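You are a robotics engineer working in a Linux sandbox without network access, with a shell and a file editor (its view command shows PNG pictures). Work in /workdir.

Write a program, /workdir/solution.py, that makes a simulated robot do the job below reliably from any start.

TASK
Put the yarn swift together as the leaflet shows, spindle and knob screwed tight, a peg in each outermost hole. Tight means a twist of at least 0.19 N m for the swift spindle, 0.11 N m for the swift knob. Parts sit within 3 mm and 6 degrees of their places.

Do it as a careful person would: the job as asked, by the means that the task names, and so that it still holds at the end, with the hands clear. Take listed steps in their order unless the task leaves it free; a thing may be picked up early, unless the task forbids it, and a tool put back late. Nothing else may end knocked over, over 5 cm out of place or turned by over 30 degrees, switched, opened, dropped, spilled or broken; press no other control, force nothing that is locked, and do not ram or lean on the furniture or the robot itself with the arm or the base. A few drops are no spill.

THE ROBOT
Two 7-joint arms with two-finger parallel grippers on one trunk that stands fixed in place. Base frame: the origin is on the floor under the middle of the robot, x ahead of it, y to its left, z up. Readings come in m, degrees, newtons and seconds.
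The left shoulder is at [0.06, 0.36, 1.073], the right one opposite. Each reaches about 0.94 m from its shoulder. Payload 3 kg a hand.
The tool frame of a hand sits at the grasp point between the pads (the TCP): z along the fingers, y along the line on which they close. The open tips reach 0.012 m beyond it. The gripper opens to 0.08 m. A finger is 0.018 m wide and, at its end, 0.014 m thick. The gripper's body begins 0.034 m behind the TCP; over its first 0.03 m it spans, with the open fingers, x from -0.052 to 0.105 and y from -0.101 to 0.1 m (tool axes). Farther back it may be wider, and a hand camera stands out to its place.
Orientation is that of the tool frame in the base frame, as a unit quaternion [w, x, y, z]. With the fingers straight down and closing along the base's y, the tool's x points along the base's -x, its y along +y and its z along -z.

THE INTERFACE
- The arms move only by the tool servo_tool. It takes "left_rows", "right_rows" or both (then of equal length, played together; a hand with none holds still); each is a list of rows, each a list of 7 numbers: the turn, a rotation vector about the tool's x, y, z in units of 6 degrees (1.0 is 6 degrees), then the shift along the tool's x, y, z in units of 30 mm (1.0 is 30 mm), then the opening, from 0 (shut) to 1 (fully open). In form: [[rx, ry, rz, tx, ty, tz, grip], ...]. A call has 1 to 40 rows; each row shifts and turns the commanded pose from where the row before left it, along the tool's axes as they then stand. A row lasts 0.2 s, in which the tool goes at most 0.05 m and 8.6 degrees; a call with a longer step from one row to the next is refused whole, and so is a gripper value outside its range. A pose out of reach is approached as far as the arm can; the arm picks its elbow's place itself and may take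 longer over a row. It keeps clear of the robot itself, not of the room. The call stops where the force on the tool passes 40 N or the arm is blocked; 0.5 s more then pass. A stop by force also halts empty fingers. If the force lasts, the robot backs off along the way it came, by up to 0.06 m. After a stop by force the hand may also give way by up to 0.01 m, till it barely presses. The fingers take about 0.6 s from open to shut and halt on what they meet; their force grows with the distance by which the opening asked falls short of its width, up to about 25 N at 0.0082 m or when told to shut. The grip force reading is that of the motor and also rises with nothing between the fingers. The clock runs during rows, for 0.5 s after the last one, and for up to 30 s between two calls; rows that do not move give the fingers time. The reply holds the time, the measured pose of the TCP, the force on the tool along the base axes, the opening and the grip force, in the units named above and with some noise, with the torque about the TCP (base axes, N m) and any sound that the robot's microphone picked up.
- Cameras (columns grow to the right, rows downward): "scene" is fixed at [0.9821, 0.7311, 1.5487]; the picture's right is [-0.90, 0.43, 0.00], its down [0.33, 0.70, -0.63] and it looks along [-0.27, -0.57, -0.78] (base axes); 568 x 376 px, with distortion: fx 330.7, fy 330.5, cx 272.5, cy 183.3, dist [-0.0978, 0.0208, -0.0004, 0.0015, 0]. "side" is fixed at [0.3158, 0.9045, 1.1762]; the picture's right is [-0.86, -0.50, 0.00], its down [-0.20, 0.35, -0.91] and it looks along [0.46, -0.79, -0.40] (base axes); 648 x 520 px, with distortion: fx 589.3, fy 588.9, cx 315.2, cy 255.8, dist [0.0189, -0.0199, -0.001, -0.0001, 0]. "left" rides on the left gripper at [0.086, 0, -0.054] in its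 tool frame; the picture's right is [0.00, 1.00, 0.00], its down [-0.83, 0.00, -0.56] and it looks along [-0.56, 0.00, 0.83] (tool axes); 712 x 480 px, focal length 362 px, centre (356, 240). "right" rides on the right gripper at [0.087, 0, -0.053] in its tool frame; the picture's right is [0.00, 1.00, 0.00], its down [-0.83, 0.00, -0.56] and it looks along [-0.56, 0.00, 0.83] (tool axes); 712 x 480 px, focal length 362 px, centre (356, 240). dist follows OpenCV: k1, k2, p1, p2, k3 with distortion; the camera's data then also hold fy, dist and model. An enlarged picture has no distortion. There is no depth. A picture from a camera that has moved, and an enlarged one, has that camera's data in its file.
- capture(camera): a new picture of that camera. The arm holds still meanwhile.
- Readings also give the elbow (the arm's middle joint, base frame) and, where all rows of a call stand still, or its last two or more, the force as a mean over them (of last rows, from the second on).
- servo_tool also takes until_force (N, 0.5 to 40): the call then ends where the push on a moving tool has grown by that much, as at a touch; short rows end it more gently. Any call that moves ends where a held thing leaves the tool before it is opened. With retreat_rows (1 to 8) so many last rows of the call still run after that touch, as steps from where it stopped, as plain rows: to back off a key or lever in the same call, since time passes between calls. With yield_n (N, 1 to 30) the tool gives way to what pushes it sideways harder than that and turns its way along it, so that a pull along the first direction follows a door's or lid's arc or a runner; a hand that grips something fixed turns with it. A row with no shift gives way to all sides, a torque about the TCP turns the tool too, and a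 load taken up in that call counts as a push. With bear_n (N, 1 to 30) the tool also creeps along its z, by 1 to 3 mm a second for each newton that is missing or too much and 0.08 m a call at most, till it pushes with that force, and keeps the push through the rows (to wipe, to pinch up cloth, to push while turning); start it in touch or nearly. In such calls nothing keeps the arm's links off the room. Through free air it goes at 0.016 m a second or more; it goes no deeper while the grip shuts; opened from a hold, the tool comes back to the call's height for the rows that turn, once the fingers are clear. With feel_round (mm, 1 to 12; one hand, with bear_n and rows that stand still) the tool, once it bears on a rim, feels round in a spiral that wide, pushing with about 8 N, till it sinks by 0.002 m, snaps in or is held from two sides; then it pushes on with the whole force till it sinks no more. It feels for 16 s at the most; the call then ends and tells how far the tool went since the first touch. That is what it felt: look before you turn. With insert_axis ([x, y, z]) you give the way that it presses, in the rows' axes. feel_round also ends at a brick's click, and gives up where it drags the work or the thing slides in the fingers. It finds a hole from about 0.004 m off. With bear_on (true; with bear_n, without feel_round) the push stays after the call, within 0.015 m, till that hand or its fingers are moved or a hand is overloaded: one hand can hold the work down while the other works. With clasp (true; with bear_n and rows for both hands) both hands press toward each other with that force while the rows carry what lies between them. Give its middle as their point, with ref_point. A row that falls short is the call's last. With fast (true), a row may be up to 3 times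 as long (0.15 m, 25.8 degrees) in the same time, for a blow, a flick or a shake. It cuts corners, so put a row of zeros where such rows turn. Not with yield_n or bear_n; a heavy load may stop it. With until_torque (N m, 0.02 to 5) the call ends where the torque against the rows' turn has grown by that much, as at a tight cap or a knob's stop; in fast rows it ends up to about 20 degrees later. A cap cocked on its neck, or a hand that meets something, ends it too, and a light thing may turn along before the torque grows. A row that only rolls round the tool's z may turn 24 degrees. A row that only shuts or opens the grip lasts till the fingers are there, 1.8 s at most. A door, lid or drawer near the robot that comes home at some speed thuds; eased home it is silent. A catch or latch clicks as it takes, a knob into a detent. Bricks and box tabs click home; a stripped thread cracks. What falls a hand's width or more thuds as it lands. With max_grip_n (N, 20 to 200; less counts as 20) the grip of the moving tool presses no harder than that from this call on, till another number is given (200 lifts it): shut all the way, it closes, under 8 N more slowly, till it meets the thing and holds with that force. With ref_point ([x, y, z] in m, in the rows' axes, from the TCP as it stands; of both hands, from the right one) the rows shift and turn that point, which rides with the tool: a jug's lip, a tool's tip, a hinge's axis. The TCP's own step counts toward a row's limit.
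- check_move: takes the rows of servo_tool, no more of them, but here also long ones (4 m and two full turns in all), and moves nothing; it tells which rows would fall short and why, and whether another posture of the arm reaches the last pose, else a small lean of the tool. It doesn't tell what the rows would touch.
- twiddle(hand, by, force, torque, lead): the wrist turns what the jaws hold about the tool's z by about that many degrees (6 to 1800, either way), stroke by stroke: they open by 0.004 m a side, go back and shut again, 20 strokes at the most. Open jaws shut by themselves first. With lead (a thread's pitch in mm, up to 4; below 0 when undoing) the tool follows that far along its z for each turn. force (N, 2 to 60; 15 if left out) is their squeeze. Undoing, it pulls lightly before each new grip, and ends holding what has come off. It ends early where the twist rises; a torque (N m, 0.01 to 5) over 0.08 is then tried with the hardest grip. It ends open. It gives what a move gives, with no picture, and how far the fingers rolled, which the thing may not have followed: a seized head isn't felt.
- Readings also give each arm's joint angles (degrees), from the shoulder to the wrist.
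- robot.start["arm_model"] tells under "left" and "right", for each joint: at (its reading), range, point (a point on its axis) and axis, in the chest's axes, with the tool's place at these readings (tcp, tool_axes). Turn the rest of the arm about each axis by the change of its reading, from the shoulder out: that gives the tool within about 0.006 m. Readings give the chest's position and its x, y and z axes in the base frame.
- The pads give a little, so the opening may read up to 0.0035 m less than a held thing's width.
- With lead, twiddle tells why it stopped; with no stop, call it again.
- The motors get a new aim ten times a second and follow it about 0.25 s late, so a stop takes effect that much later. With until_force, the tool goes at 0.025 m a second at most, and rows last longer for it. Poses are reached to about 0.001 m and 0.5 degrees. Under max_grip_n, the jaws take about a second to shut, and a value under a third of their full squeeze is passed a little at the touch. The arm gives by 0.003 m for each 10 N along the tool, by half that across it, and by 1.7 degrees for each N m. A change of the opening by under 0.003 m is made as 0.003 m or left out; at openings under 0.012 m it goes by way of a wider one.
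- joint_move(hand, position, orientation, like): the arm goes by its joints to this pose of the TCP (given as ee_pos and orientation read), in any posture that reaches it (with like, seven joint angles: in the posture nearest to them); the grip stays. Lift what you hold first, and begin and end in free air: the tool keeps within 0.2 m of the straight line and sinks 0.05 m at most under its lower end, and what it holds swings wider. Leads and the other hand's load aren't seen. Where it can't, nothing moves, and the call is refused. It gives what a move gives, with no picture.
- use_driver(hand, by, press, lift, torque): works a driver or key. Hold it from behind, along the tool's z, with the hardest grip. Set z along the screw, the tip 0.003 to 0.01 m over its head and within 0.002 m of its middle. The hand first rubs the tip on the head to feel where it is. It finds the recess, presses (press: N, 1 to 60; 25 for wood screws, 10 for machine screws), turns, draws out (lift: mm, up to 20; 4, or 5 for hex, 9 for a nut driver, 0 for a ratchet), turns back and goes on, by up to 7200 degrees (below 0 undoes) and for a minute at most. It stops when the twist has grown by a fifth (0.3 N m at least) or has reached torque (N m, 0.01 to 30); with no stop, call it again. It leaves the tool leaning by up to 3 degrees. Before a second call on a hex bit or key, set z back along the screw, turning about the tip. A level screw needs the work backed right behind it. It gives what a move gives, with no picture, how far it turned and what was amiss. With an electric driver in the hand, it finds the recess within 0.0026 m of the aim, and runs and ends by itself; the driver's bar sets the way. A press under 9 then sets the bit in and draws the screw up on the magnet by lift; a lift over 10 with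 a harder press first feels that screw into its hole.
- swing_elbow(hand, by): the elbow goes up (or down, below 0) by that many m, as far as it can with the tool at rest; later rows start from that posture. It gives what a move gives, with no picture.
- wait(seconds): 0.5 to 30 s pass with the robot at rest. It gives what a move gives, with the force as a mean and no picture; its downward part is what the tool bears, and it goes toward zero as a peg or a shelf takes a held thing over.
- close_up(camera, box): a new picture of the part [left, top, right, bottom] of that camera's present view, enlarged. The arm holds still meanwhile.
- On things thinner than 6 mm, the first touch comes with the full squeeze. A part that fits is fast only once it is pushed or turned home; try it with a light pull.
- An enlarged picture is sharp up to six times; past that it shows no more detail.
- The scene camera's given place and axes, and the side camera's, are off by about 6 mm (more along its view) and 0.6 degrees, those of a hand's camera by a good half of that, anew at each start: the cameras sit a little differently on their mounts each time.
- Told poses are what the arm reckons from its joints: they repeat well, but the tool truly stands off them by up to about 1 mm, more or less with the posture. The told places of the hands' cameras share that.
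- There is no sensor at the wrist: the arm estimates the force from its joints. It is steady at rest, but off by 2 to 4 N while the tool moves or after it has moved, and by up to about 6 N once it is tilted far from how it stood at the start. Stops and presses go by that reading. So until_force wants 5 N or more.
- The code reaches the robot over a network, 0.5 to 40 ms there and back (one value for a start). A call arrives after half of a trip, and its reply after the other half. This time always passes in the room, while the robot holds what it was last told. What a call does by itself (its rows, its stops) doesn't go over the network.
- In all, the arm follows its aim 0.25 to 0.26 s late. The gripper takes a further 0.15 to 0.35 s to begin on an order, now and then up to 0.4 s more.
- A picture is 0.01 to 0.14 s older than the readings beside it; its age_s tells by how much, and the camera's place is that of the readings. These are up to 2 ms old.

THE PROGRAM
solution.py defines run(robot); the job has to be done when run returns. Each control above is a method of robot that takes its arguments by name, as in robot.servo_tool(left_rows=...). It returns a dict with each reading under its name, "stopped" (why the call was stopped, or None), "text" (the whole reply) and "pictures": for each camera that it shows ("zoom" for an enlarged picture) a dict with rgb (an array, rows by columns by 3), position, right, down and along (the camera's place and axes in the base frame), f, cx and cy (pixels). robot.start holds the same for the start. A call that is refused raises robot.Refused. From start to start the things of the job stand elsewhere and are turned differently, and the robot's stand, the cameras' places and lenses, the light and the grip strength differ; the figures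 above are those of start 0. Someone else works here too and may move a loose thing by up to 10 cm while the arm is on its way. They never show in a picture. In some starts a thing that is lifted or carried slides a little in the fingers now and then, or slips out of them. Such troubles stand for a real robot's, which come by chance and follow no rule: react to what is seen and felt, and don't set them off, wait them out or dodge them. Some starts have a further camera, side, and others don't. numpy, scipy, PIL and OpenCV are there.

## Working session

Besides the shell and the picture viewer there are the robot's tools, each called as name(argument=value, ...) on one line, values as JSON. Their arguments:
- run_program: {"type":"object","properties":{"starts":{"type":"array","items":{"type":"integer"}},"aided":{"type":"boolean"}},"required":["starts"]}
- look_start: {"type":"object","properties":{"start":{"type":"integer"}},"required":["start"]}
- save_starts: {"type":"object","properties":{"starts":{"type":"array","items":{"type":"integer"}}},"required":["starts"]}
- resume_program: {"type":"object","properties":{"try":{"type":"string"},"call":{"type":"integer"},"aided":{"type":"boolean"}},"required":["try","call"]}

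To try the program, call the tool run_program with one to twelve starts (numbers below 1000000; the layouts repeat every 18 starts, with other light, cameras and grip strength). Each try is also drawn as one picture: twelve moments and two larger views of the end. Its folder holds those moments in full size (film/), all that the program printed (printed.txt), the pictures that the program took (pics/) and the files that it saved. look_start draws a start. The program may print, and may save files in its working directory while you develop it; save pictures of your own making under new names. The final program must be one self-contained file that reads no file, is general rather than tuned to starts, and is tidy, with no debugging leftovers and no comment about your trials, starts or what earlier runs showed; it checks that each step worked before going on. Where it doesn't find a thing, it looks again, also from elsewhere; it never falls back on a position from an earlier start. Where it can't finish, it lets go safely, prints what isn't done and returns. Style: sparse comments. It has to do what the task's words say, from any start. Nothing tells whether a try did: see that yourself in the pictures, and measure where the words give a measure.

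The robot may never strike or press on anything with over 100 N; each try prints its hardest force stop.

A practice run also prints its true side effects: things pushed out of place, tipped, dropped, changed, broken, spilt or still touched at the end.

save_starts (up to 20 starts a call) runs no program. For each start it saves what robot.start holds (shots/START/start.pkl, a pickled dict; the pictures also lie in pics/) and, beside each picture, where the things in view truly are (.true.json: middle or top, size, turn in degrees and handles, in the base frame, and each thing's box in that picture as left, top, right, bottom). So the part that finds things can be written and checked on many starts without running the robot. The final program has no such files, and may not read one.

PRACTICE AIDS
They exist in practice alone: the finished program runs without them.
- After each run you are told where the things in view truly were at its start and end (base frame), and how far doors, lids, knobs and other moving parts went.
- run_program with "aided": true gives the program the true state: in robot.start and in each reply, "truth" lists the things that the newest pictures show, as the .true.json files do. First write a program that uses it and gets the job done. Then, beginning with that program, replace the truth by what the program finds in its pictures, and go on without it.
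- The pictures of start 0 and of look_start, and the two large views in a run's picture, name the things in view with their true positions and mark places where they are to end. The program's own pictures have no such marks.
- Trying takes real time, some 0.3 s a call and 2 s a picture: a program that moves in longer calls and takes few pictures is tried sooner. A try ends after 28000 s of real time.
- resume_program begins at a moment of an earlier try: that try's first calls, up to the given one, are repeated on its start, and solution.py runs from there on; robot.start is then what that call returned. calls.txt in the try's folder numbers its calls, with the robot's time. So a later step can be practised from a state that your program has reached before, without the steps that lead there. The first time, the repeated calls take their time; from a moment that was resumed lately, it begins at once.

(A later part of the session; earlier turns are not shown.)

run_program(starts=[0], aided=true)

```text
start 0: the program ran to its end; ended at 2 s after 8 calls; force stops 0; side effects: none; picture: runs/002_start0/film.png
truly, at the start (base frame, m): cross foot middle [0.755, -0.077, 0.74], turned 0.0 degrees; spacer ring middle [0.578, 0.221, 0.739], turned 174.0 degrees; lower arm middle [0.755, 0.418, 0.738], turned 0.0 degrees; upper arm middle [0.755, 0.493, 0.738], turned 0.0 degrees; yarn peg middle [0.695, -0.162, 0.774], turned -90.0 degrees; yarn peg middle [0.755, -0.162, 0.774], turned -90.0 degrees; yarn peg middle [0.815, -0.162, 0.774], turned -90.0 degrees; yarn peg middle [0.875, -0.162, 0.774], turned -90.0 degrees; swift spindle middle [0.591, -0.085, 0.74], turned -132.0 degrees; swift knob middle [0.813, 0.012, 0.74], turned -22.0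 degrees; swift base middle [0.755, 0.168, 0.74], turned -90.0 degrees; swift board middle [0.755, 0.168, 0.73], turned -90.0 degrees
truly, at the end (base frame, m): cross foot middle [0.755, -0.077, 0.74], turned 0.0 degrees; spacer ring middle [0.578, 0.221, 0.739], turned 174.0 degrees; lower arm middle [0.755, 0.418, 0.738], turned 0.0 degrees; upper arm middle [0.755, 0.493, 0.738], turned 0.0 degrees; yarn peg middle [0.695, -0.162, 0.774], turned -90.0 degrees; yarn peg middle [0.755, -0.162, 0.774], turned -90.0 degrees; yarn peg middle [0.815, -0.162, 0.774], turned -90.0 degrees; yarn peg middle [0.875, -0.162, 0.774], turned -90.0 degrees; swift spindle middle [0.591, -0.085, 0.74], turned -132.0 degrees; swift knob middle [0.813, 0.012, 0.74], turned -22.0 degrees; swift base middle [0.755, 0.168, 0.74], turned -90.0 degrees; swift board middle [0.755, 0.168, 0.73], turned -90.0 degrees; swift leaflet middle [1.086, 0.042, 0.853], turned -88.0 degrees
2.48 times; it has an f, cx and cy of its own
{'position': array([0.3158, 0.9045, 1.1762]), 'right': array([-0.8646, -0.5024,  0.    ]), 'down': array([-0.2028,  0.349 , -0.9149]), 'along': array([ 0.4596, -0.7911, -0.4037]), 'f': 1459.8, 'cx': 633.2, 'cy': 434.7, 'age_s': 0.101, 'rgb': (520, 648, 3)}
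t: 1.5
left_ee_pos: [0.7598, 0.1497, 1.0197]
left_orientation: [0.173, 0.0, 0.985, 0.002]
left_wrist_force: [-0.5, -1.0, 0.4]
left_moment: [-0.05, 0.03, 0.04]
left_grip_width: 0.0801
left_finger_force: 0.1
left_joint angles: [27.2, 26.1, -11.0, 96.6, -2.4, 38.8, 19.6]
left_elbow: [0.256, 0.2771, 1.321]
right_ee_pos: [0.6186, -0.2673, 1.0071]
right_orientation: [0.001, 0.002, 1.0, 0.0]
right_wrist_force: [0.5, 0.0, -0.3]
right_moment: [0.0, 0.0, 0.06]
right_grip_width: 0.0801
right_finger_force: 0.1
right_joint angles: [5.4, 7.0, 4.2, 119.6, -0.7, 53.3, 10.1]
right_elbow: [0.179, -0.343, 1.3769]
chest position: [0.0001, -0.0001, 1.0728]
chest axes: [[1.0, -0.0003, -0.0001], [0.0003, 1.0, 0.0], [0.0001, 0.0, 1.0]]
taken
{'position': array([0.6604, 0.1499, 1.0403]), 'right': array([0.0012, 1.    , 0.0033]), 'down': array([ 0.5853, -0.0034,  0.8109]), 'along': array([ 0.8109,  0.001 , -0.5853]), 'f': 621.1, 'cx': 357.7, 'cy': 308.6, 'age_s': 0.052, 'rgb': (480, 712, 3)}
{'position': array([0.6603, 0.1499, 1.0405]), 'right': array([7.0e-04, 1.0e+00, 2.8e-03]), 'down': array([ 0.5848, -0.0026,  0.8112]), 'along': array([ 0.8112,  0.0011, -0.5848]), 'f': 1242.3, 'cx': 685.1, 'cy': 617.1, 'age_s': 0.035, 'rgb': (480, 712, 3)}
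{'position': array([0.6604, 0.1499, 1.0408]), 'right': array([3.0e-04, 1.0e+00, 2.4e-03]), 'down': array([ 0.5842, -0.0021,  0.8116]), 'along': array([ 0.8116,  0.0012, -0.5842]), 'f': 1228.5, 'cx': 20.3, 'cy': 613.0, 'age_s': 0.052, 'rgb': (480, 712, 3)}
{'position': array([0.6604, 0.1499, 1.0409]), 'right': array([-1.0e-04,  1.0e+00,  2.2e-03]), 'down': array([ 0.5838, -0.0017,  0.8119]), 'along': array([ 0.8119,  0.0014, -0.5838]), 'f': 1159.4, 'cx': 663.2, 'cy': 192.0, 'age_s': 0.045, 'rgb': (480, 712, 3)}
{'position': array([0.6603, 0.15  , 1.0409]), 'right': array([-1.0e-04,  1.0e+00,  2.3e-03]), 'down': array([ 0.5838, -0.0018,  0.8119]), 'along': array([ 0.8119,  0.0015, -0.5838]), 'f': 1159.4, 'cx': 39.2, 'cy': 192.0, 'age_s': 0.039, 'rgb': (480, 712, 3)}
```

```bash
cd /workdir; ls -R runs/002_start0 | head -60; cat runs/002_start0/calls.txt
```

```text
runs/002_start0:
calls.txt
film
film.png
pics
printed.txt
solution.py

runs/002_start0/film:
00_0s.png
01_0s.png
02_0s.png
03_0s.png
04_0s.png
05_0s.png
06_2s.png
07_2s.png
08_2s.png
09_2s.png
10_2s.png
11_2s.png

runs/002_start0/pics:
000_left.json
000_left.png
000_right.json
000_right.png
000_scene.json
000_scene.png
000_side.json
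000_side.png
001_zoom.json
001_zoom.png
003_left.json
003_left.png
004_zoom.json
004_zoom.png
005_zoom.json
005_zoom.png
006_zoom.json
006_zoom.png
007_zoom.json
007_zoom.png
008_zoom.json
008_zoom.png
1 0.1 s close_up
2 1.5 s joint_move
3 1.6 s capture
4 1.6 s close_up
5 1.7 s close_up
6 1.7 s close_up
7 1.8 s close_up
8 1.9 s close_up
```

View /workdir/runs/002_start0/pics/003_left.png

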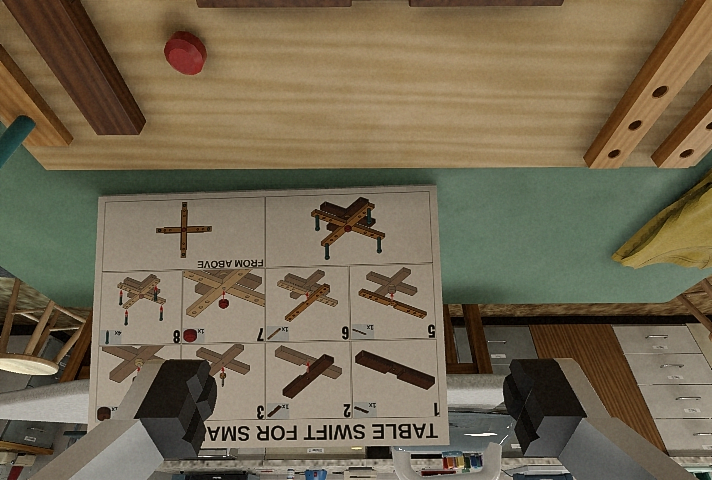

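View /workdir/runs/002_start0/pics/001_zoom.png

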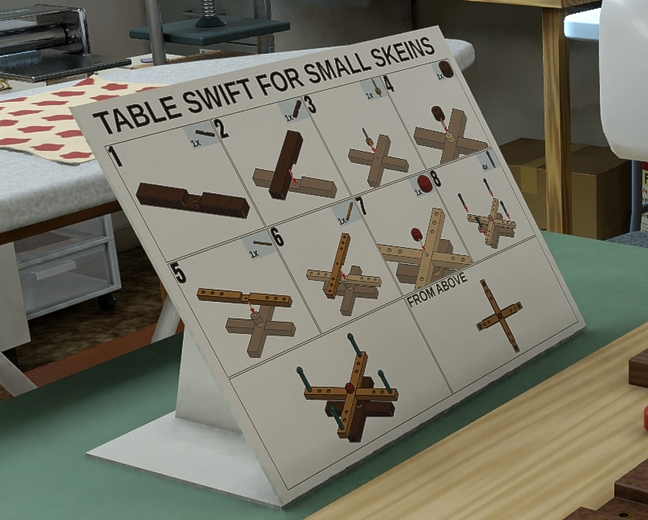

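View /workdir/runs/002_start0/film.png

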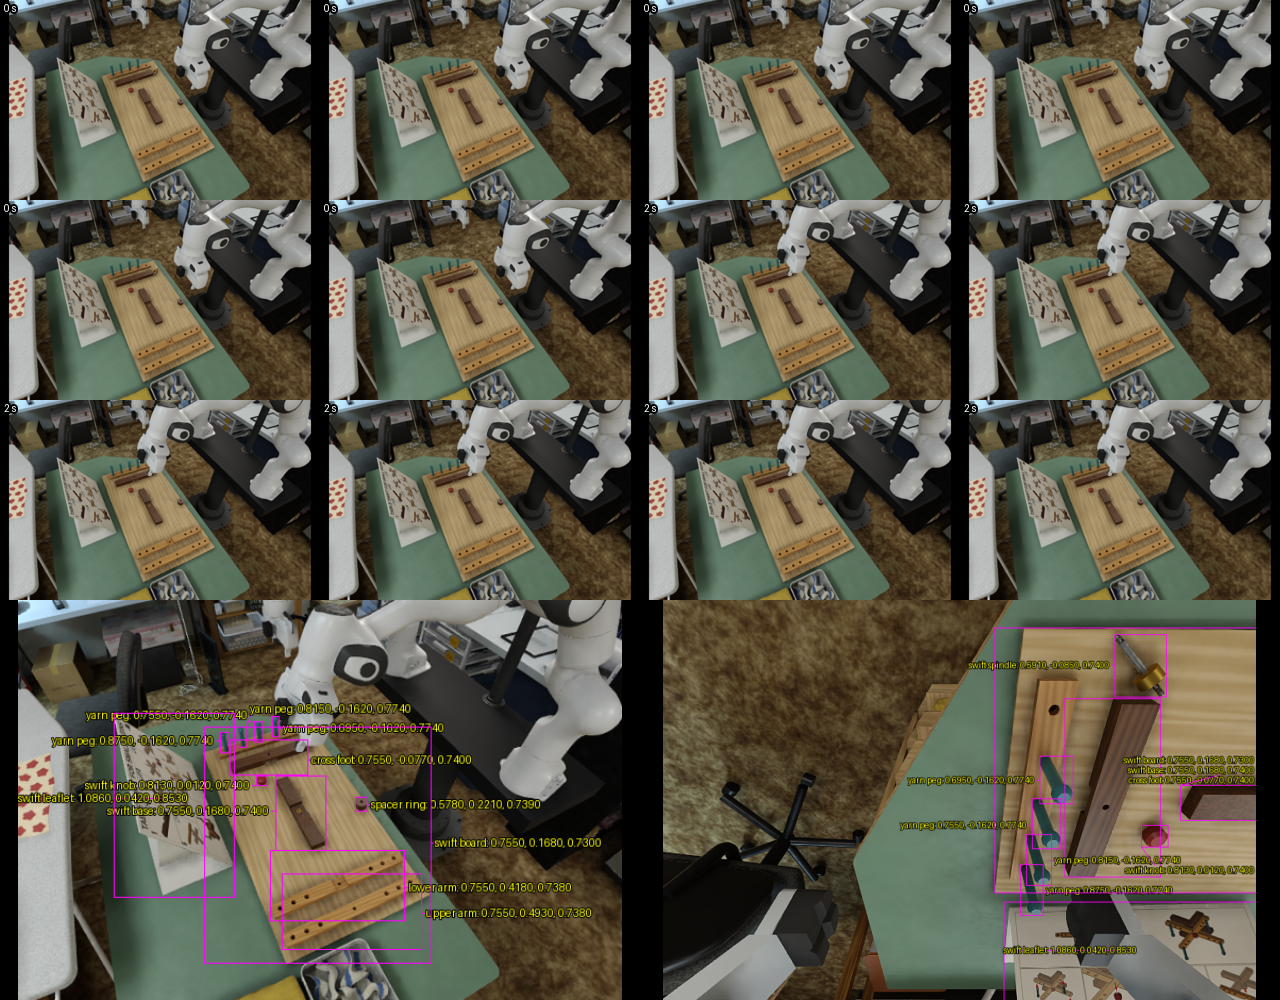

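```bash
cd /workdir; cat > solution.py <<'EOF'
import numpy as np, cv2
from scipy.spatial.transform import Rotation as Rot

def quat(R):
    q = R.as_quat(); return [q[3],q[0],q[1],q[2]]
DOWN = Rot.from_quat([0,1,0,0])
def box_of(p, X, half):
    d = np.array(X)-p['position']; z=d@p['along']
    u=p['cx']+p['f']*(d@p['right'])/z; v=p['cy']+p['f']*(d@p['down'])/z
    h=half*p['f']/z
    return [int(max(0,u-h*1.48)),int(max(0,v-h)),int(min(712,u+h*1.48)),int(min(480,v+h))]
def run(robot):
    R = Rot.from_euler('y', -35, degrees=True) * DOWN
    r = robot.joint_move(hand="left", position=[0.83, 0.04, 1.02], orientation=quat(R))
    robot.wait(seconds=1)
    p = robot.capture(camera="left")["pictures"]["left"]
    for y in (0.16,0.08,0.0,-0.08):
        for X in ([1.09,y,0.91],[1.045,y,0.84]):
            robot.close_up(camera="left", box=box_of(p,X,0.045))
    robot.close_up(camera="left", box=box_of(p,[1.0,0.12,0.77],0.05))
    robot.close_up(camera="left", box=box_of(p,[1.0,-0.04,0.77],0.05))
    R = Rot.from_euler('y', 25, degrees=True) * DOWN
    r = robot.joint_move(hand="left", position=[0.755, 0.17, 0.87], orientation=quat(R))
    robot.wait(seconds=1)
    p = robot.capture(camera="left")["pictures"]["left"]
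    robot.close_up(camera="left", box=box_of(p,[0.755,0.168,0.74],0.03))
    r = robot.joint_move(hand="left", position=[0.755, 0.45, 0.87], orientation=quat(R))
    robot.wait(seconds=1)
    p = robot.capture(camera="left")["pictures"]["left"]
    robot.close_up(camera="left", box=box_of(p,[0.755,0.455,0.74],0.05))
    r = robot.joint_move(hand="right", position=[0.62, -0.085, 0.86], orientation=quat(R))
    robot.wait(seconds=1)
    p = robot.capture(camera="right")["pictures"]["right"]
    robot.close_up(camera="right", box=box_of(p,[0.591,-0.085,0.74],0.04))
    robot.close_up(camera="side", box=[400,220,500,290])
    robot.close_up(camera="side", box=[300,170,440,280])
EOF
```

```text
(no output)
```

run_program(starts=[0])

```text
start 0: the program crashed; ended at 4 s after 14 calls; force stops 0; side effects: none; picture: runs/003_start0/film.png
truly, at the start (base frame, m): cross foot middle [0.755, -0.077, 0.74], turned 0.0 degrees; spacer ring middle [0.578, 0.221, 0.739], turned 174.0 degrees; lower arm middle [0.755, 0.418, 0.738], turned 0.0 degrees; upper arm middle [0.755, 0.493, 0.738], turned 0.0 degrees; yarn peg middle [0.695, -0.162, 0.774], turned -90.0 degrees; yarn peg middle [0.755, -0.162, 0.774], turned -90.0 degrees; yarn peg middle [0.815, -0.162, 0.774], turned -90.0 degrees; yarn peg middle [0.875, -0.162, 0.774], turned -90.0 degrees; swift spindle middle [0.591, -0.085, 0.74], turned -132.0 degrees; swift knob middle [0.813, 0.012, 0.74], turned -22.0 degrees; swift base middle [0.755, 0.168, 0.74], turned -90.0 degrees; swift board middle [0.755, 0.168, 0.73], turned -90.0 degrees
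truly, at the end (base frame, m): cross foot middle [0.755, -0.077, 0.74], turned 0.0 degrees; spacer ring middle [0.578, 0.221, 0.739], turned 174.0 degrees; lower arm middle [0.755, 0.418, 0.738], turned 0.0 degrees; upper arm middle [0.755, 0.493, 0.738], turned 0.0 degrees; yarn peg middle [0.695, -0.162, 0.774], turned -90.0 degrees; yarn peg middle [0.755, -0.162, 0.774], turned -90.0 degrees; yarn peg middle [0.815, -0.162, 0.774], turned -90.0 degrees; yarn peg middle [0.875, -0.162, 0.774], turned -90.0 degrees; swift spindle middle [0.591, -0.085, 0.74], turned -132.0 degrees; swift knob middle [0.813, 0.012, 0.74], turned -22.0 degrees; swift base middle [0.755, 0.168, 0.74], turned -90.0 degrees; swift board middle [0.755, 0.168, 0.73], turned -90.0 degrees; swift leaflet middle [1.086, 0.042, 0.853], turned -88.0 degrees
Traceback (most recent call last):
  File "solution.py", line 23, in run
    r = robot.joint_move(hand="left", position=[0.755, 0.17, 0.87], orientation=quat(R))
Refused: it found no way there; nothing moved
```

```bash
cd /workdir; ls runs/003_start0/pics | grep png; python3 -c "
import cv2,glob,numpy as np
fs=sorted(glob.glob('runs/003_start0/pics/*zoom.png'))
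ims=[cv2.resize(cv2.rotate(cv2.imread(f),cv2.ROTATE_180),(475,320),interpolation=cv2.INTER_AREA) for f in fs]
rows=[np.hstack(ims[0:8:2]),np.hstack(ims[1:8:2]),np.hstack([ims[8],ims[9],cv2.resize(cv2.rotate(cv2.imread('runs/003_start0/pics/003_left.png'),cv2.ROTATE_180),(475,320)),ims[9]*0])]
cv2.imwrite('view/leaflet.png',np.vstack(rows))
"
```

```text
000_left.png
000_right.png
000_scene.png
000_side.png
003_left.png
004_zoom.png
005_zoom.png
006_zoom.png
007_zoom.png
008_zoom.png
009_zoom.png
010_zoom.png
011_zoom.png
012_zoom.png
013_zoom.png
```

View /workdir/view/leaflet.png

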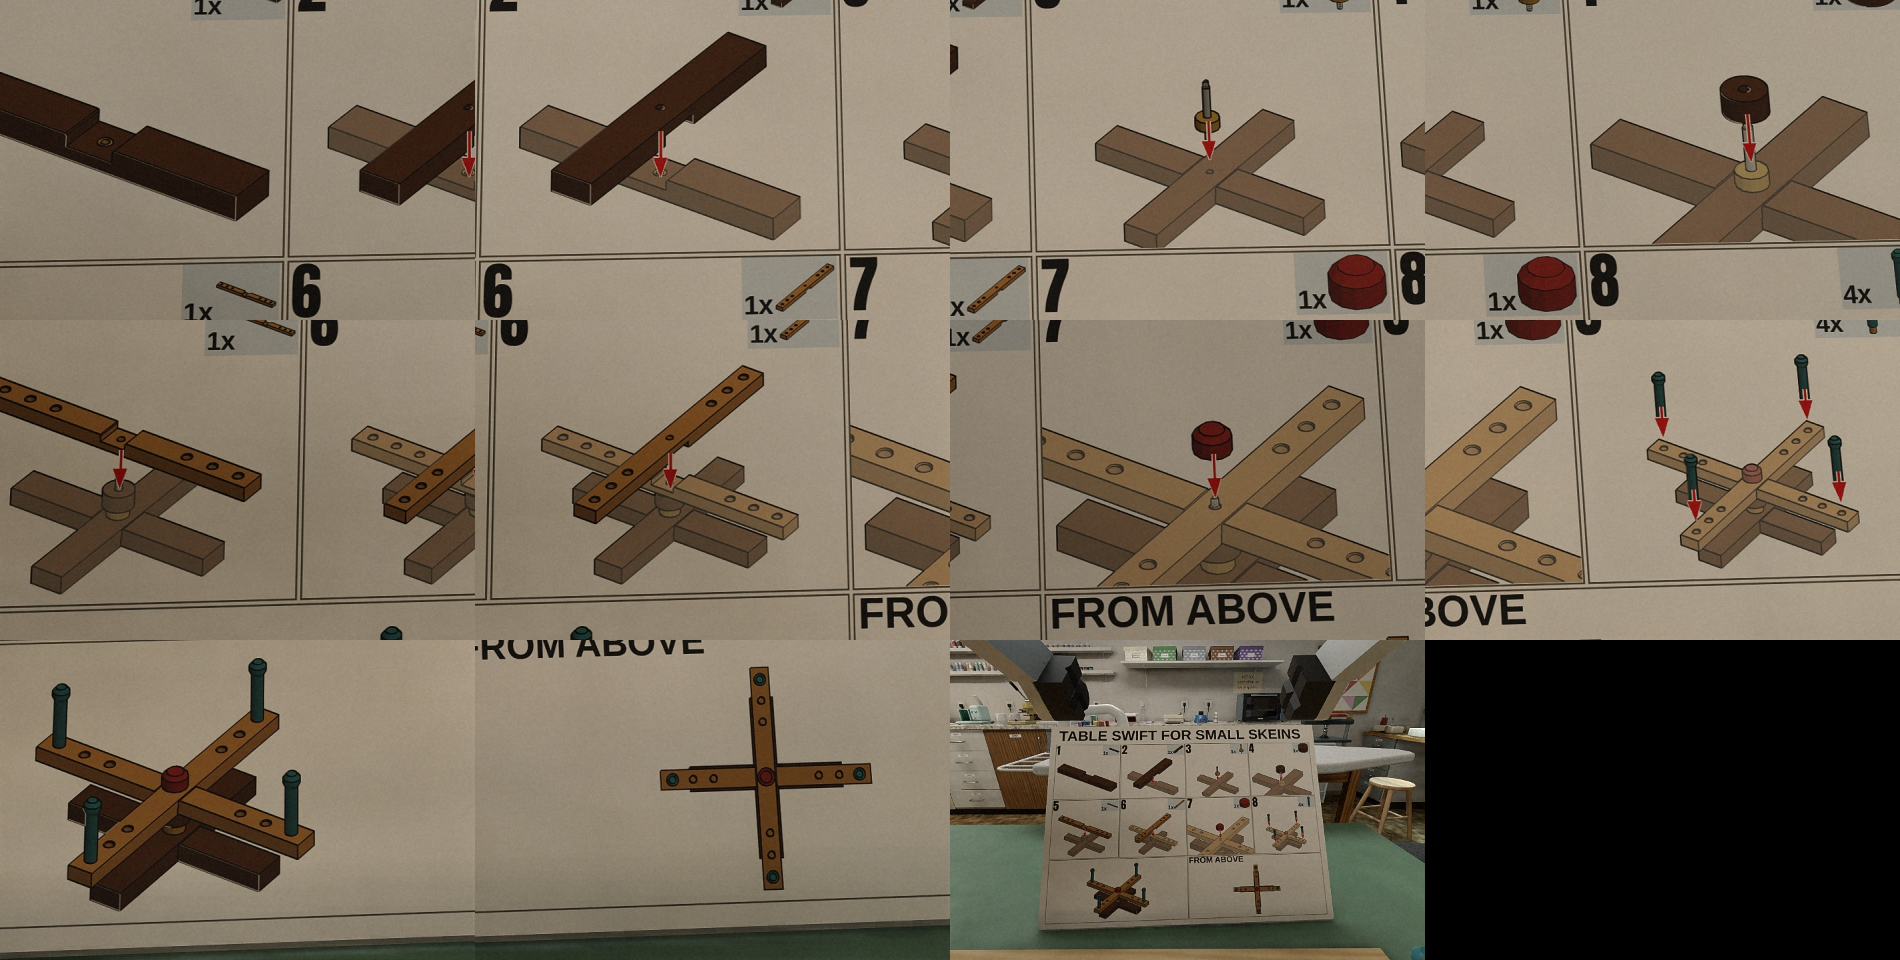

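run_program(starts=[0], aided=true)

```text
start 0: the program ran to its end; ended at 22 s after 28 calls; force stops 0; side effects: none; picture: runs/004_start0/film.png
truly, at the start (base frame, m): cross foot middle [0.755, -0.077, 0.74], turned 0.0 degrees; spacer ring middle [0.578, 0.221, 0.739], turned 174.0 degrees; lower arm middle [0.755, 0.418, 0.738], turned 0.0 degrees; upper arm middle [0.755, 0.493, 0.738], turned 0.0 degrees; yarn peg middle [0.695, -0.162, 0.774], turned -90.0 degrees; yarn peg middle [0.755, -0.162, 0.774], turned -90.0 degrees; yarn peg middle [0.815, -0.162, 0.774], turned -90.0 degrees; yarn peg middle [0.875, -0.162, 0.774], turned -90.0 degrees; swift spindle middle [0.591, -0.085, 0.74], turned -132.0 degrees; swift knob middle [0.813, 0.012, 0.74], turned -22.0 degrees; swift base middle [0.755, 0.168, 0.74], turned -90.0 degrees; swift board middle [0.755, 0.168, 0.73], turned -90.0 degrees
truly, at the end (base frame, m): cross foot middle [0.755, -0.077, 0.74], turned 0.0 degrees; spacer ring middle [0.578, 0.221, 0.739], turned 174.0 degrees; lower arm middle [0.755, 0.418, 0.738], turned 0.0 degrees; upper arm middle [0.755, 0.493, 0.738], turned 0.0 degrees; yarn peg middle [0.695, -0.162, 0.774], turned -90.0 degrees; yarn peg middle [0.755, -0.162, 0.774], turned -90.0 degrees; yarn peg middle [0.815, -0.162, 0.774], turned -90.0 degrees; yarn peg middle [0.875, -0.162, 0.774], turned -90.0 degrees; swift spindle middle [0.591, -0.085, 0.74], turned -132.0 degrees; swift knob middle [0.813, 0.012, 0.74], turned -22.0 degrees; swift board middle [0.755, 0.168, 0.73], turned -90.0 degrees; swift base middle [0.755, 0.168, 0.74], turned -90.0 degrees; swift leaflet middle [1.086, 0.042, 0.853], turned -88.0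 degrees
left go [0.755 0.168 0.88 ] err mm [-0.2  0.4 -0.9] deg [ 0.    0.11 -0.11] F [-1.5  0.7  1. ] w 0.0801 stop None t 2.4
left go [0.755 0.168 0.88 ] err mm [0.  0.4 0.7] deg [ 0.    0.   -0.11] F [-1.9  0.9 -0.6] w 0.0801 stop None t 3.4
left go [0.755 0.168 0.8  ] err mm [0.7 0.3 0.3] deg [-0.11 -0.11  0.46] F [ 0.5 -1.   0.5] w 0.0801 stop None t 5.1
left go [0.755 0.418 0.8  ] err mm [-0.2 -0.8  0.2] deg [-0.23 -0.11 -0.11] F [-1.2 -0.5  0.2] w 0.0801 stop None t 8.2
left go [0.62  0.418 0.8  ] err mm [0.1 0.  0. ] deg [ 0.34  0.23 -0.11] F [-1.3  2.  -0.8] w 0.0801 stop None t 10.5
left go [0.6   0.221 0.8  ] err mm [0.6 0.2 0.8] deg [-0.23 -0.11  0.11] F [-1.5  0.3  1.2] w 0.0801 stop None t 13.1
left go [0.6  0.3  0.95] err mm [-0.2 -0.5 -0.4] deg [-0.11  0.11  0.11] F [ 0.  -1.6  1.1] w 0.0801 stop None t 15.2
right go [ 0.6   -0.085  0.88 ] err mm [ 0.   0.6 -0.5] deg [ 0.   -0.11 -0.11] F [ 0.9  0.7 -0.9] w 0.0801 stop None t 17.5
right go [ 0.6   -0.085  0.86 ] err mm [-0.1 -0.4  0.3] deg [ 0.   -0.11 -0.11] F [ 0.  -0.9  0.5] w 0.0801 stop None t 18.9
right go [0.72 0.   0.86] err mm [0.1 0.4 0. ] deg [-0.03 -0.06  0.23] F [ 1.  -1.2  0.2] w 0.0801 stop None t 21.2
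```

```bash
cd /workdir; cat > dev/sheet.py <<'EOF'
import sys,cv2,glob,numpy as np,os
def sheet(fs,out,cols=3,w=560):
    h=int(w*480/712)
    ims=[]
    for f in fs:
        im=cv2.resize(cv2.imread(f),(w,h),interpolation=cv2.INTER_AREA)
        cv2.putText(im,os.path.basename(f)[:-4],(4,16),0,0.55,(0,255,255),1,cv2.LINE_AA); ims.append(im)
    while len(ims)%cols: ims.append(ims[0]*0)
    cv2.imwrite(out,np.vstack([np.hstack(ims[i:i+cols]) for i in range(0,len(ims),cols)]))
if __name__=='__main__':
    out,cols,w=sys.argv[1],int(sys.argv[2]),int(sys.argv[3])
    sheet(sys.argv[4:],out,cols,w)
EOF
python3 dev/sheet.py view/s.png 3 600 runs/004_start0/pics/*zoom.png
```

```text
(no output)
```

View /workdir/view/s.png

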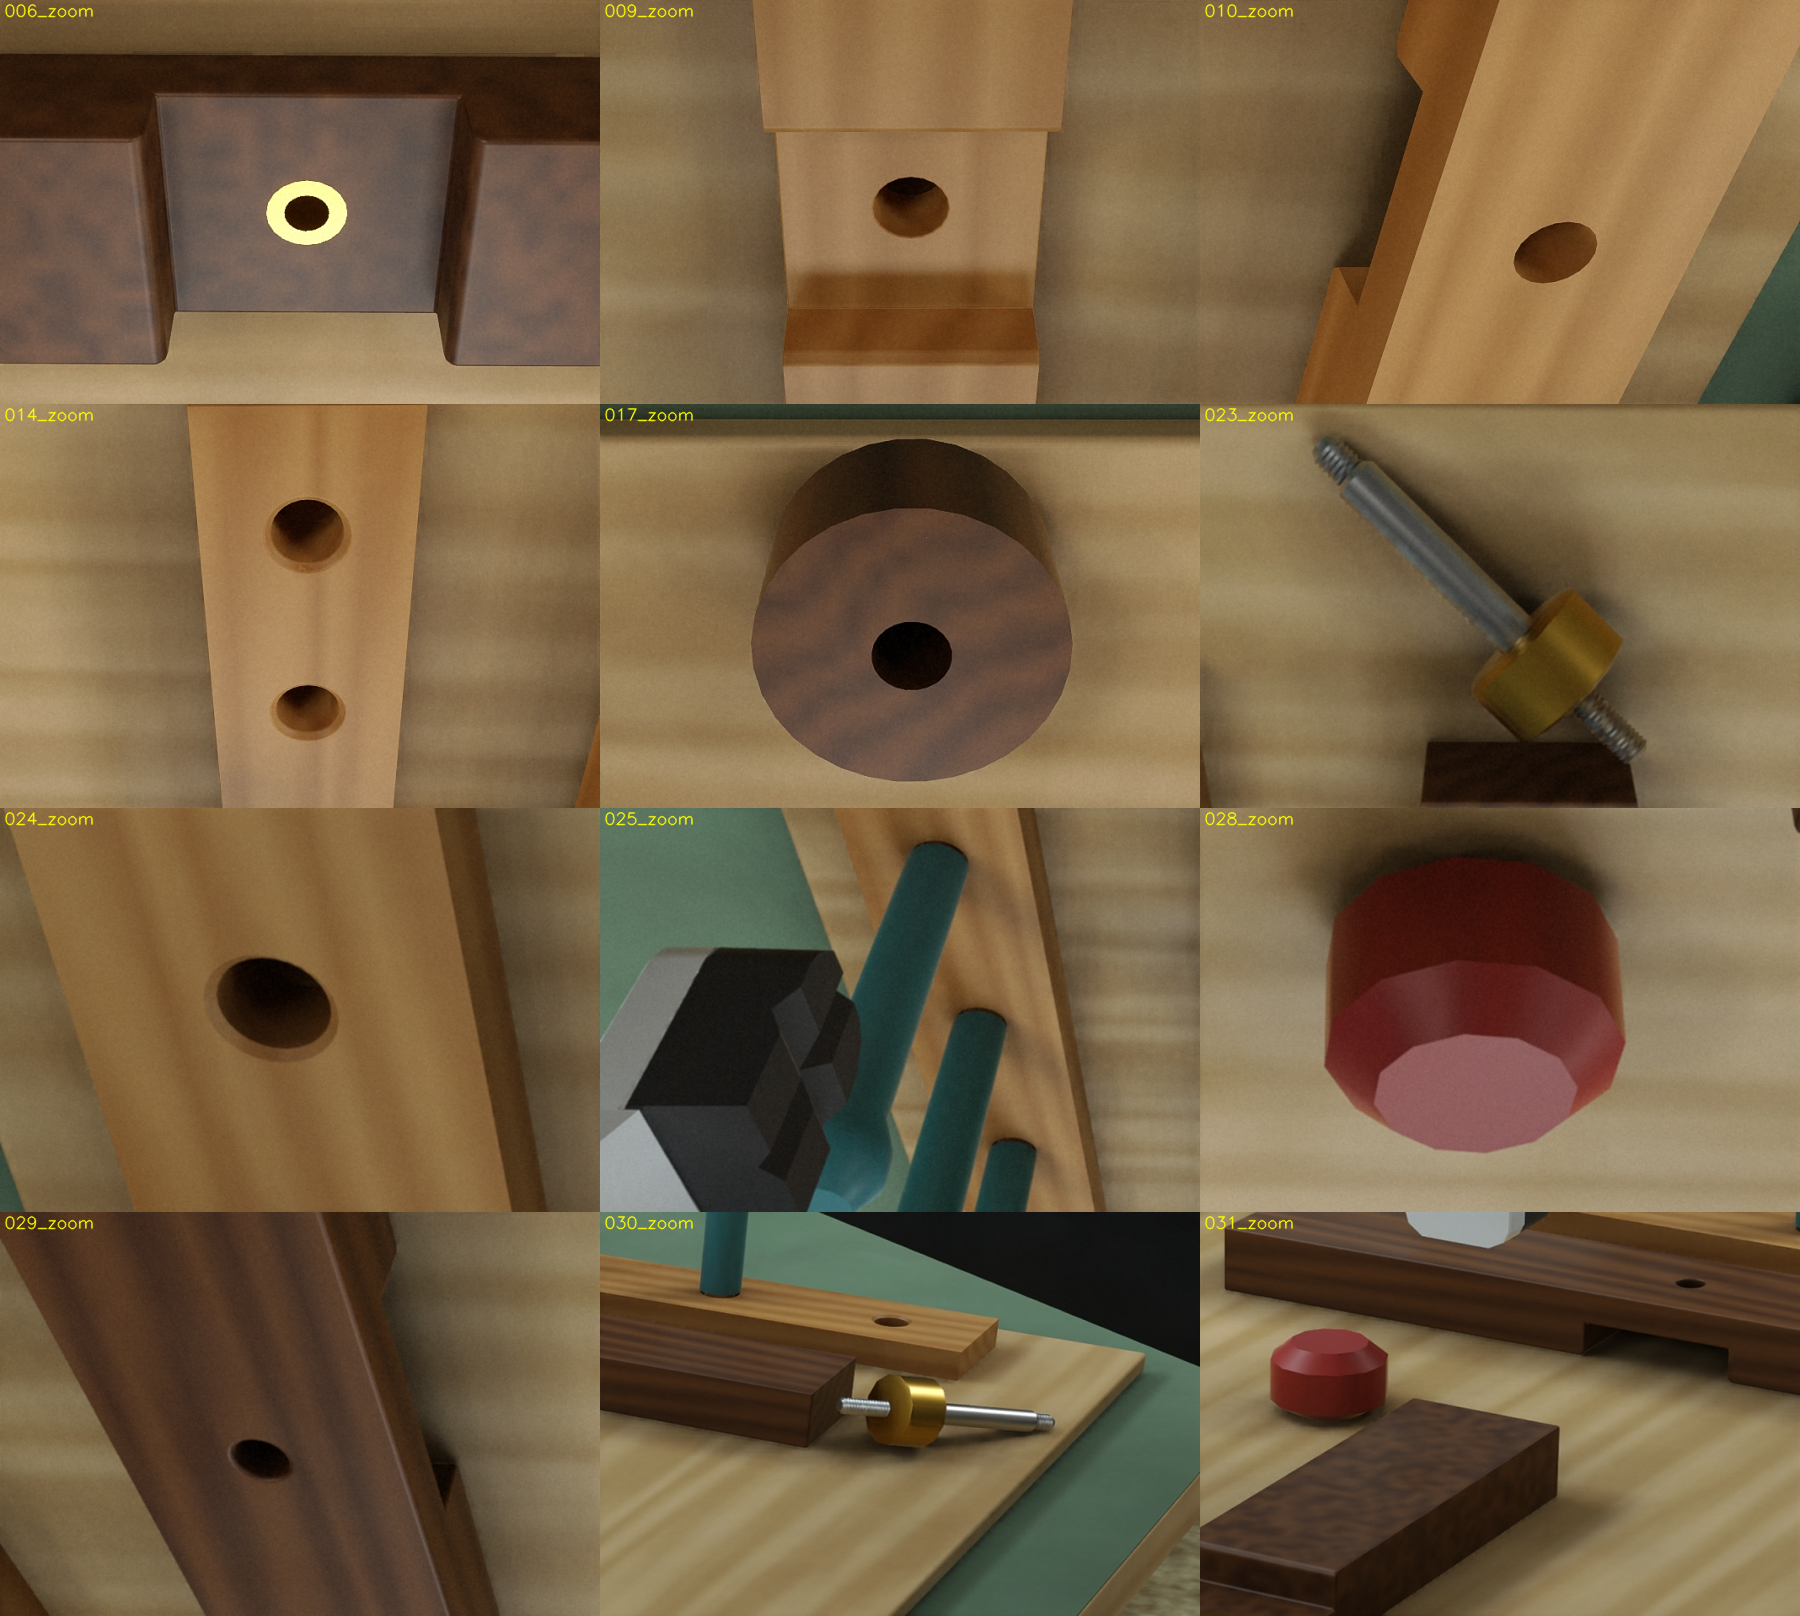

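```bash
cd /workdir; cat dev/lib0.py > solution.py; cat >> solution.py <<'EOF'
def run(robot):
    L, Rr = Arm(robot,'left'), Arm(robot,'right')
    L.go([0.755,0.168,0.82], DOWN, rest=0)
    def st(tag):
        print(tag, (L.p*1000).round(1), np.degrees(Rot.from_matrix(L.R@DOWN.T).as_rotvec()).round(2), L.F, L.r['t'])
    for i in range(3):
        L.take(robot.wait(seconds=0.5)); st('wait')
    for i in range(2):
        L.servo([[0,0,0,0,0,0,1]]); st('zero')
    for ax in (3,4):
        for d in (0.3,0.3,0.3,-0.3,-0.3,-0.3):
            row=[0,0,0,0,0,0,1]; row[ax]=d/30
            L.servo([row]); st(f'step{ax} {d}')
    robot.close_up(camera="side", box=[200,100,420,300])
    R90=rot(Z,90)@DOWN
    L.go([0.755,0.25,0.80], R90)
    L.go([0.755,0.25,0.745], R90)
    robot.close_up(camera="side", box=[150,130,400,350])
    r=L.jaws(0.0); print(r['text'])
    L.jaws(0.0,max_grip_n=200)
    L.jaws(0.0,max_grip_n=60)
    L.go(L.p+[0,0,0.006], until_force=10)
    print([t for t in L.r.get('truth',[]) if 'base' in t['name']])
    r=robot.capture(camera='side'); print([t for t in r.get('truth',[]) if 'base' in t['name']])
    L.go(L.p-[0,0,0.005], until_force=10)
    L.jaws(1.0)
    L.go([0.755,0.25,0.85], R90)
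    print(robot.check_move(left_rows=L.rows([0.95,0.1,0.85],DOWN,step=0.1,turn=90))['text'])
    L.go([0.62,0.36,0.87], rot(Z,30)@DOWN)
    robot.capture(camera="side")
    L.go([0.62,0.36,0.87], rot(Z,-60)@DOWN)
    robot.capture(camera="side")
EOF
cat > dev/short.sh <<'EOF'
#!/bin/bash
ls -d /workdir/runs/* | tail -1
EOF
```

```text
(no output)
```

run_program(starts=[0], aided=true)

```text
start 0: the program ran to its end; ended at 36 s after 35 calls; force stops 0; side effects: none; picture: runs/005_start0/film.png
truly, at the start (base frame, m): cross foot middle [0.755, -0.077, 0.74], turned 0.0 degrees; spacer ring middle [0.578, 0.221, 0.739], turned 174.0 degrees; lower arm middle [0.755, 0.418, 0.738], turned 0.0 degrees; upper arm middle [0.755, 0.493, 0.738], turned 0.0 degrees; yarn peg middle [0.695, -0.162, 0.774], turned -90.0 degrees; yarn peg middle [0.755, -0.162, 0.774], turned -90.0 degrees; yarn peg middle [0.815, -0.162, 0.774], turned -90.0 degrees; yarn peg middle [0.875, -0.162, 0.774], turned -90.0 degrees; swift spindle middle [0.591, -0.085, 0.74], turned -132.0 degrees; swift knob middle [0.813, 0.012, 0.74], turned -22.0 degrees; swift base middle [0.755, 0.168, 0.74], turned -90.0 degrees; swift board middle [0.755, 0.168, 0.73], turned -90.0 degrees
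truly, at the end (base frame, m): cross foot middle [0.755, -0.077, 0.74], turned 0.0 degrees; spacer ring middle [0.578, 0.221, 0.739], turned 174.0 degrees; lower arm middle [0.755, 0.418, 0.738], turned 0.0 degrees; upper arm middle [0.755, 0.493, 0.738], turned 0.0 degrees; yarn peg middle [0.695, -0.162, 0.774], turned -90.0 degrees; yarn peg middle [0.755, -0.162, 0.774], turned -90.0 degrees; yarn peg middle [0.815, -0.162, 0.774], turned -90.0 degrees; yarn peg middle [0.875, -0.162, 0.774], turned -90.0 degrees; swift spindle middle [0.592, -0.086, 0.74], turned -98.0 degrees; swift knob middle [0.813, 0.012, 0.74], turned -22.0 degrees; swift base middle [0.755, 0.168, 0.74], turned -90.0 degrees; swift board middle [0.755, 0.168, 0.73], turned -90.0 degrees; napkin middle [0.854, 0.655, 0.739], its own corners [[0.776, 0.746, 0.725], [0.782, 0.582, 0.725], [0.929, 0.57, 0.736], [0.922, 0.715, 0.725]], 35% lying open; white bin middle [0.852, 0.655, 0.74], turned -90.0 degrees
  0.6] 15.2
step4 -0.3 [755.1 168.1 819.6] [ 0.    0.   -0.11] [-1.4 -0.9 -1.6] 16.0
left go [0.755 0.25  0.8  ] err mm [-0.4  0.2  0.4] deg [-0.16  0.    0.  ] F [-0.8 -2.8 -1.2] w 0.0801 stop None t 19.4
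left go [0.755 0.25  0.745] err mm [ 0.5  0.3 -0.1] deg [-0.16  0.   -0.16] F [ 0.3 -0.1 -1.5] w 0.0801 stop None t 20.5
left jaws 0.0 0.0398 25.1 F [-0.5  0.7  1.6] p [0.7554 0.2502 0.745 ]
t: 22.5
left_ee_pos: [0.7554, 0.2502, 0.745]
left_orientation: [-0.001, -0.706, 0.708, 0.001]
left_wrist_force: [-0.5, 0.7, 1.6]
left_mean force: [-0.01, 0.27, -0.37]
left_moment: [0.02, 0.07, -0.04]
left_grip_width: 0.0398
left_finger_force: 25.1
left_joint angles: [19.7, 55.2, -12.8, 85.1, 15.9, 41.6, 90.1]
left_elbow: [0.3542, 0.2741, 1.1871]
right_ee_pos: [0.6178, -0.2672, 1.0072]
right_orientation: [0.001, 0.001, 1.0, 0.0]
right_wrist_force: [-0.4, 0.8, -1.1]
right_mean force: [-0.44, 0.77, -1.02]
right_moment: [-0.18, -0.13, 0.07]
right_grip_width: 0.0801
right_finger_force: 0.0
right_joint angles: [5.3, 6.9, 4.2, 119.7, -0.7, 53.3, 10.0]
right_elbow: [0.1789, -0.3431, 1.3771]
left joints allow a turn about the tool's z of: [330.0, -40.0]
chest position: [-0.0, -0.0001, 1.0728]
chest axes: [[1.0, 0.0, 0.0], [0.0, 1.0, 0.0], [0.0, 0.0, 1.0]]
left jaws 0.0 0.0398 24.8 F [ 0.2 -0.7  1.4] p [0.7555 0.2503 0.7451]
left jaws 0.0 0.0398 25.5 F [-1.5  0.8  1. ] p [0.7555 0.2504 0.7451]
left go [0.7555 0.2504 0.7511] err mm [-0.9  0.  -1.5] deg [ 0.08 -0.08 -0.08] F [-1.1 -1.7 -2.3] w 0.0398 stop None t 25.8
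[{'name': 'swift base', 'centre': [0.755, 0.168, 0.745], 'size': [0.26, 0.04, 0.022], 'yaw': -90.0, 'tilt': 0, 'foot_top_z': [0.733, 0.756]}]
[{'name': 'swift base', 'centre': [0.755, 0.168, 0.745], 'size': [0.26, 0.04, 0.022], 'yaw': -90.0, 'tilt': 0, 'foot_top_z': [0.733, 0.756]}]
left go [0.7546 0.2504 0.7446] err mm [0.4 0.  0.5] deg [-0.08  0.08  0.  ] F [-1.8 -1.3 -1.8] w 0.0398 stop None t 26.8
left jaws 1.0 0.0798 0.1 F [-1.3  0.1  0.8] p [0.7548 0.2504 0.746 ]
left go [0.755 0.25  0.85 ] err mm [ 0.2  0.3 -0.5] deg [ 0.08  0.08 -0.08] F [-0.2 -1.4 -2. ] w 0.0798 stop None t 29.9
left hand would fall short: row 2, 3 (row 2: the arm is stretched; short by 0.048 m and 17.0 degrees; no clear posture reaches the last pose from here)
left go [0.62 0.36 0.87] err mm [-1.1 -0.7  0.3] deg [ 0.06 -0.22  0.02] F [ 0.9 -1.6 -0.1] w 0.0798 stop None t 32.5
left go [0.62 0.36 0.87] err mm [ 0.4 -0.9  0.4] deg [0.11 0.2  0.25] F [-0.1 -0.7 -0.5] w 0.0798 stop None t 35.9
```

```bash
cd /workdir; head -19 runs/005_start0/printed.txt; ls runs/005_start0/pics | grep png | tr '\n' ' '; python3 dev/sheet.py view/s.png 2 800 runs/005_start0/pics/*zoom.png $(ls runs/005_start0/pics/*side.png | tail -2); python3 -c "
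import pickle
for i in range(18):
    s=pickle.load(open(f'shots/{i}/start.pkl','rb'))
    print(i,[(c,p['f'],p['cx'],p['cy'],p['rgb'].shape[:2],'dist' in p) for c,p in s['pictures'].items() if c in('left','right')], s['pictures']['scene']['position'])
"
```

```text
left go [0.755 0.168 0.82 ] err mm [ 0.5  0.2 -0.6] deg [ 0.11  0.11 -0.11] F [-0.9  1.2  1.3] w 0.0801 stop None t 2.4
wait [755.2 168.4 819.5] [ 0.    0.   -0.11] [-1.6  1.3  0.8] 3.4
wait [755.2 168.4 819.5] [ 0.    0.   -0.11] [-1.5  1.3  0.8] 4.5
wait [755.2 168.4 819.5] [ 0.    0.   -0.11] [-1.5  1.4  0.8] 5.5
zero [755.2 168.4 819.5] [ 0.    0.   -0.11] [-1.5  1.3  0.8] 6.3
zero [755.2 168.4 819.5] [ 0.    0.   -0.11] [-1.4  1.3  0.6] 7.0
step3 0.3 [755.2 168.4 819.5] [ 0.    0.   -0.11] [-1.5  1.3  0.8] 7.8
step3 0.3 [754.5 168.8 819.8] [ 0.    0.   -0.11] [-0.5  0.2 -0.4] 8.5
step3 0.3 [754.4 168.8 819.7] [ 0.    0.   -0.11] [-0.4  0.3 -0.2] 9.2
step3 -0.3 [754.4 168.8 819.7] [ 0.    0.   -0.11] [-0.6  0.3 -0.2] 10.0
step3 -0.3 [754.4 168.8 819.7] [ 0.    0.   -0.11] [-0.3  0.5 -0.2] 10.7
step3 -0.3 [755.3 168.2 819.4] [ 0.    0.   -0.11] [-0.3 -0.7 -0.7] 11.5
step4 0.3 [755.3 168.3 819.6] [ 0.    0.   -0.11] [-0.3 -0.5 -0.6] 12.2
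step4 0.3 [755.9 169.2 819.7] [ 0.    0.   -0.11] [-0.8 -1.   0.6] 13.0
step4 0.3 [755.9 169.1 819.6] [ 0.    0.   -0.11] [-1.  -1.   0.6] 13.8
step4 -0.3 [755.9 169.1 819.7] [ 0.    0.   -0.11] [-0.8 -0.9  0.7] 14.5
step4 -0.3 [755.9 169.1 819.6] [ 0.    0.   -0.11] [-0.8 -0.9  0.6] 15.2
step4 -0.3 [755.1 168.1 819.6] [ 0.    0.   -0.11] [-1.4 -0.9 -1.6] 16.0
left go [0.755 0.25  0.8  ] err mm [-0.4  0.2  0.4] deg [-0.16  0.    0.  ] F [-0.8 -2.8 -1.2] w 0.0801 stop None t 19.4
000_left.png 000_right.png 000_scene.png 000_side.png 022_zoom.png 025_zoom.png 031_side.png 038_side.png 041_side.png 0 [('right', 362.3, 356.0, 240.0, (480, 712), False), ('left', 362.3, 356.0, 240.0, (480, 712), False)] [0.9821 0.7311 1.5487]
1 [('right', 362.3, 356.0, 240.0, (480, 712), False), ('left', 362.3, 356.0, 240.0, (480, 712), False)] [ 0.3454 -0.6997  1.7596]
2 [('right', 362.3, 356.0, 240.0, (480, 712), False), ('left', 362.3, 356.0, 240.0, (480, 712), False)] [1.2385 0.1216 1.6438]
3 [('right', 362.3, 356.0, 240.0, (480, 712), False), ('left', 362.3, 356.0, 240.0, (480, 712), False)] [1.0141 0.5783 1.6473]
4 [('right', 362.3, 356.0, 240.0, (480, 712), False), ('left', 362.3, 356.0, 240.0, (480, 712), False)] [1.1329 0.5166 1.6368]
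5 [('right', 362.3, 356.0, 240.0, (480, 712), False), ('left', 362.3, 356.0, 240.0, (480, 712), False)] [0.6511 0.8381 1.4833]
6 [('right', 362.3, 356.0, 240.0, (480, 712), False), ('left', 362.3, 356.0, 240.0, (480, 712), False)] [1.2546 0.5293 1.5302]
7 [('right', 362.3, 356.0, 240.0, (480, 712), False), ('left', 362.3, 356.0, 240.0, (480, 712), False)] [1.1393 0.7664 1.4136]
8 [('right', 362.3, 356.0, 240.0, (480, 712), False), ('left', 362.3, 356.0, 240.0, (480, 712), False)] [1.3171 0.5139 1.5361]
9 [('right', 362.3, 356.0, 240.0, (480, 712), False), ('left', 362.3, 356.0, 240.0, (480, 712), False)] [1.6118 0.5006 1.6987]
10 [('right', 362.3, 356.0, 240.0, (480, 712), False), ('left', 362.3, 356.0, 240.0, (480, 712), False)] [0.5347 0.8787 1.4022]
11 [('right', 362.3, 356.0, 240.0, (480, 712), False), ('left', 362.3, 356.0, 240.0, (480, 712), False)] [0.4091 0.7379 1.5143]
12 [('right', 362.3, 356.0, 240.0, (480, 712), False), ('left', 362.3, 356.0, 240.0, (480, 712), False)] [ 0.5084 -0.8342  1.6295]
13 [('right', 362.3, 356.0, 240.0, (480, 712), False), ('left', 362.3, 356.0, 240.0, (480, 712), False)] [0.5667 0.7715 1.5485]
14 [('right', 362.3, 356.0, 240.0, (480, 712), False), ('left', 362.3, 356.0, 240.0, (480, 712), False)] [0.5174 0.918  1.3372]
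15 [('right', 362.3, 356.0, 240.0, (480, 712), False), ('left', 362.3, 356.0, 240.0, (480, 712), False)] [0.331  0.8289 1.42  ]
16 [('right', 362.3, 356.0, 240.0, (480, 712), False), ('left', 362.3, 356.0, 240.0, (480, 712), False)] [ 0.3941 -0.9244  1.6475]
17 [('right', 362.3, 356.0, 240.0, (480, 712), False), ('left', 362.3, 356.0, 240.0, (480, 712), False)] [ 1.025  -0.5458  1.4736]
```

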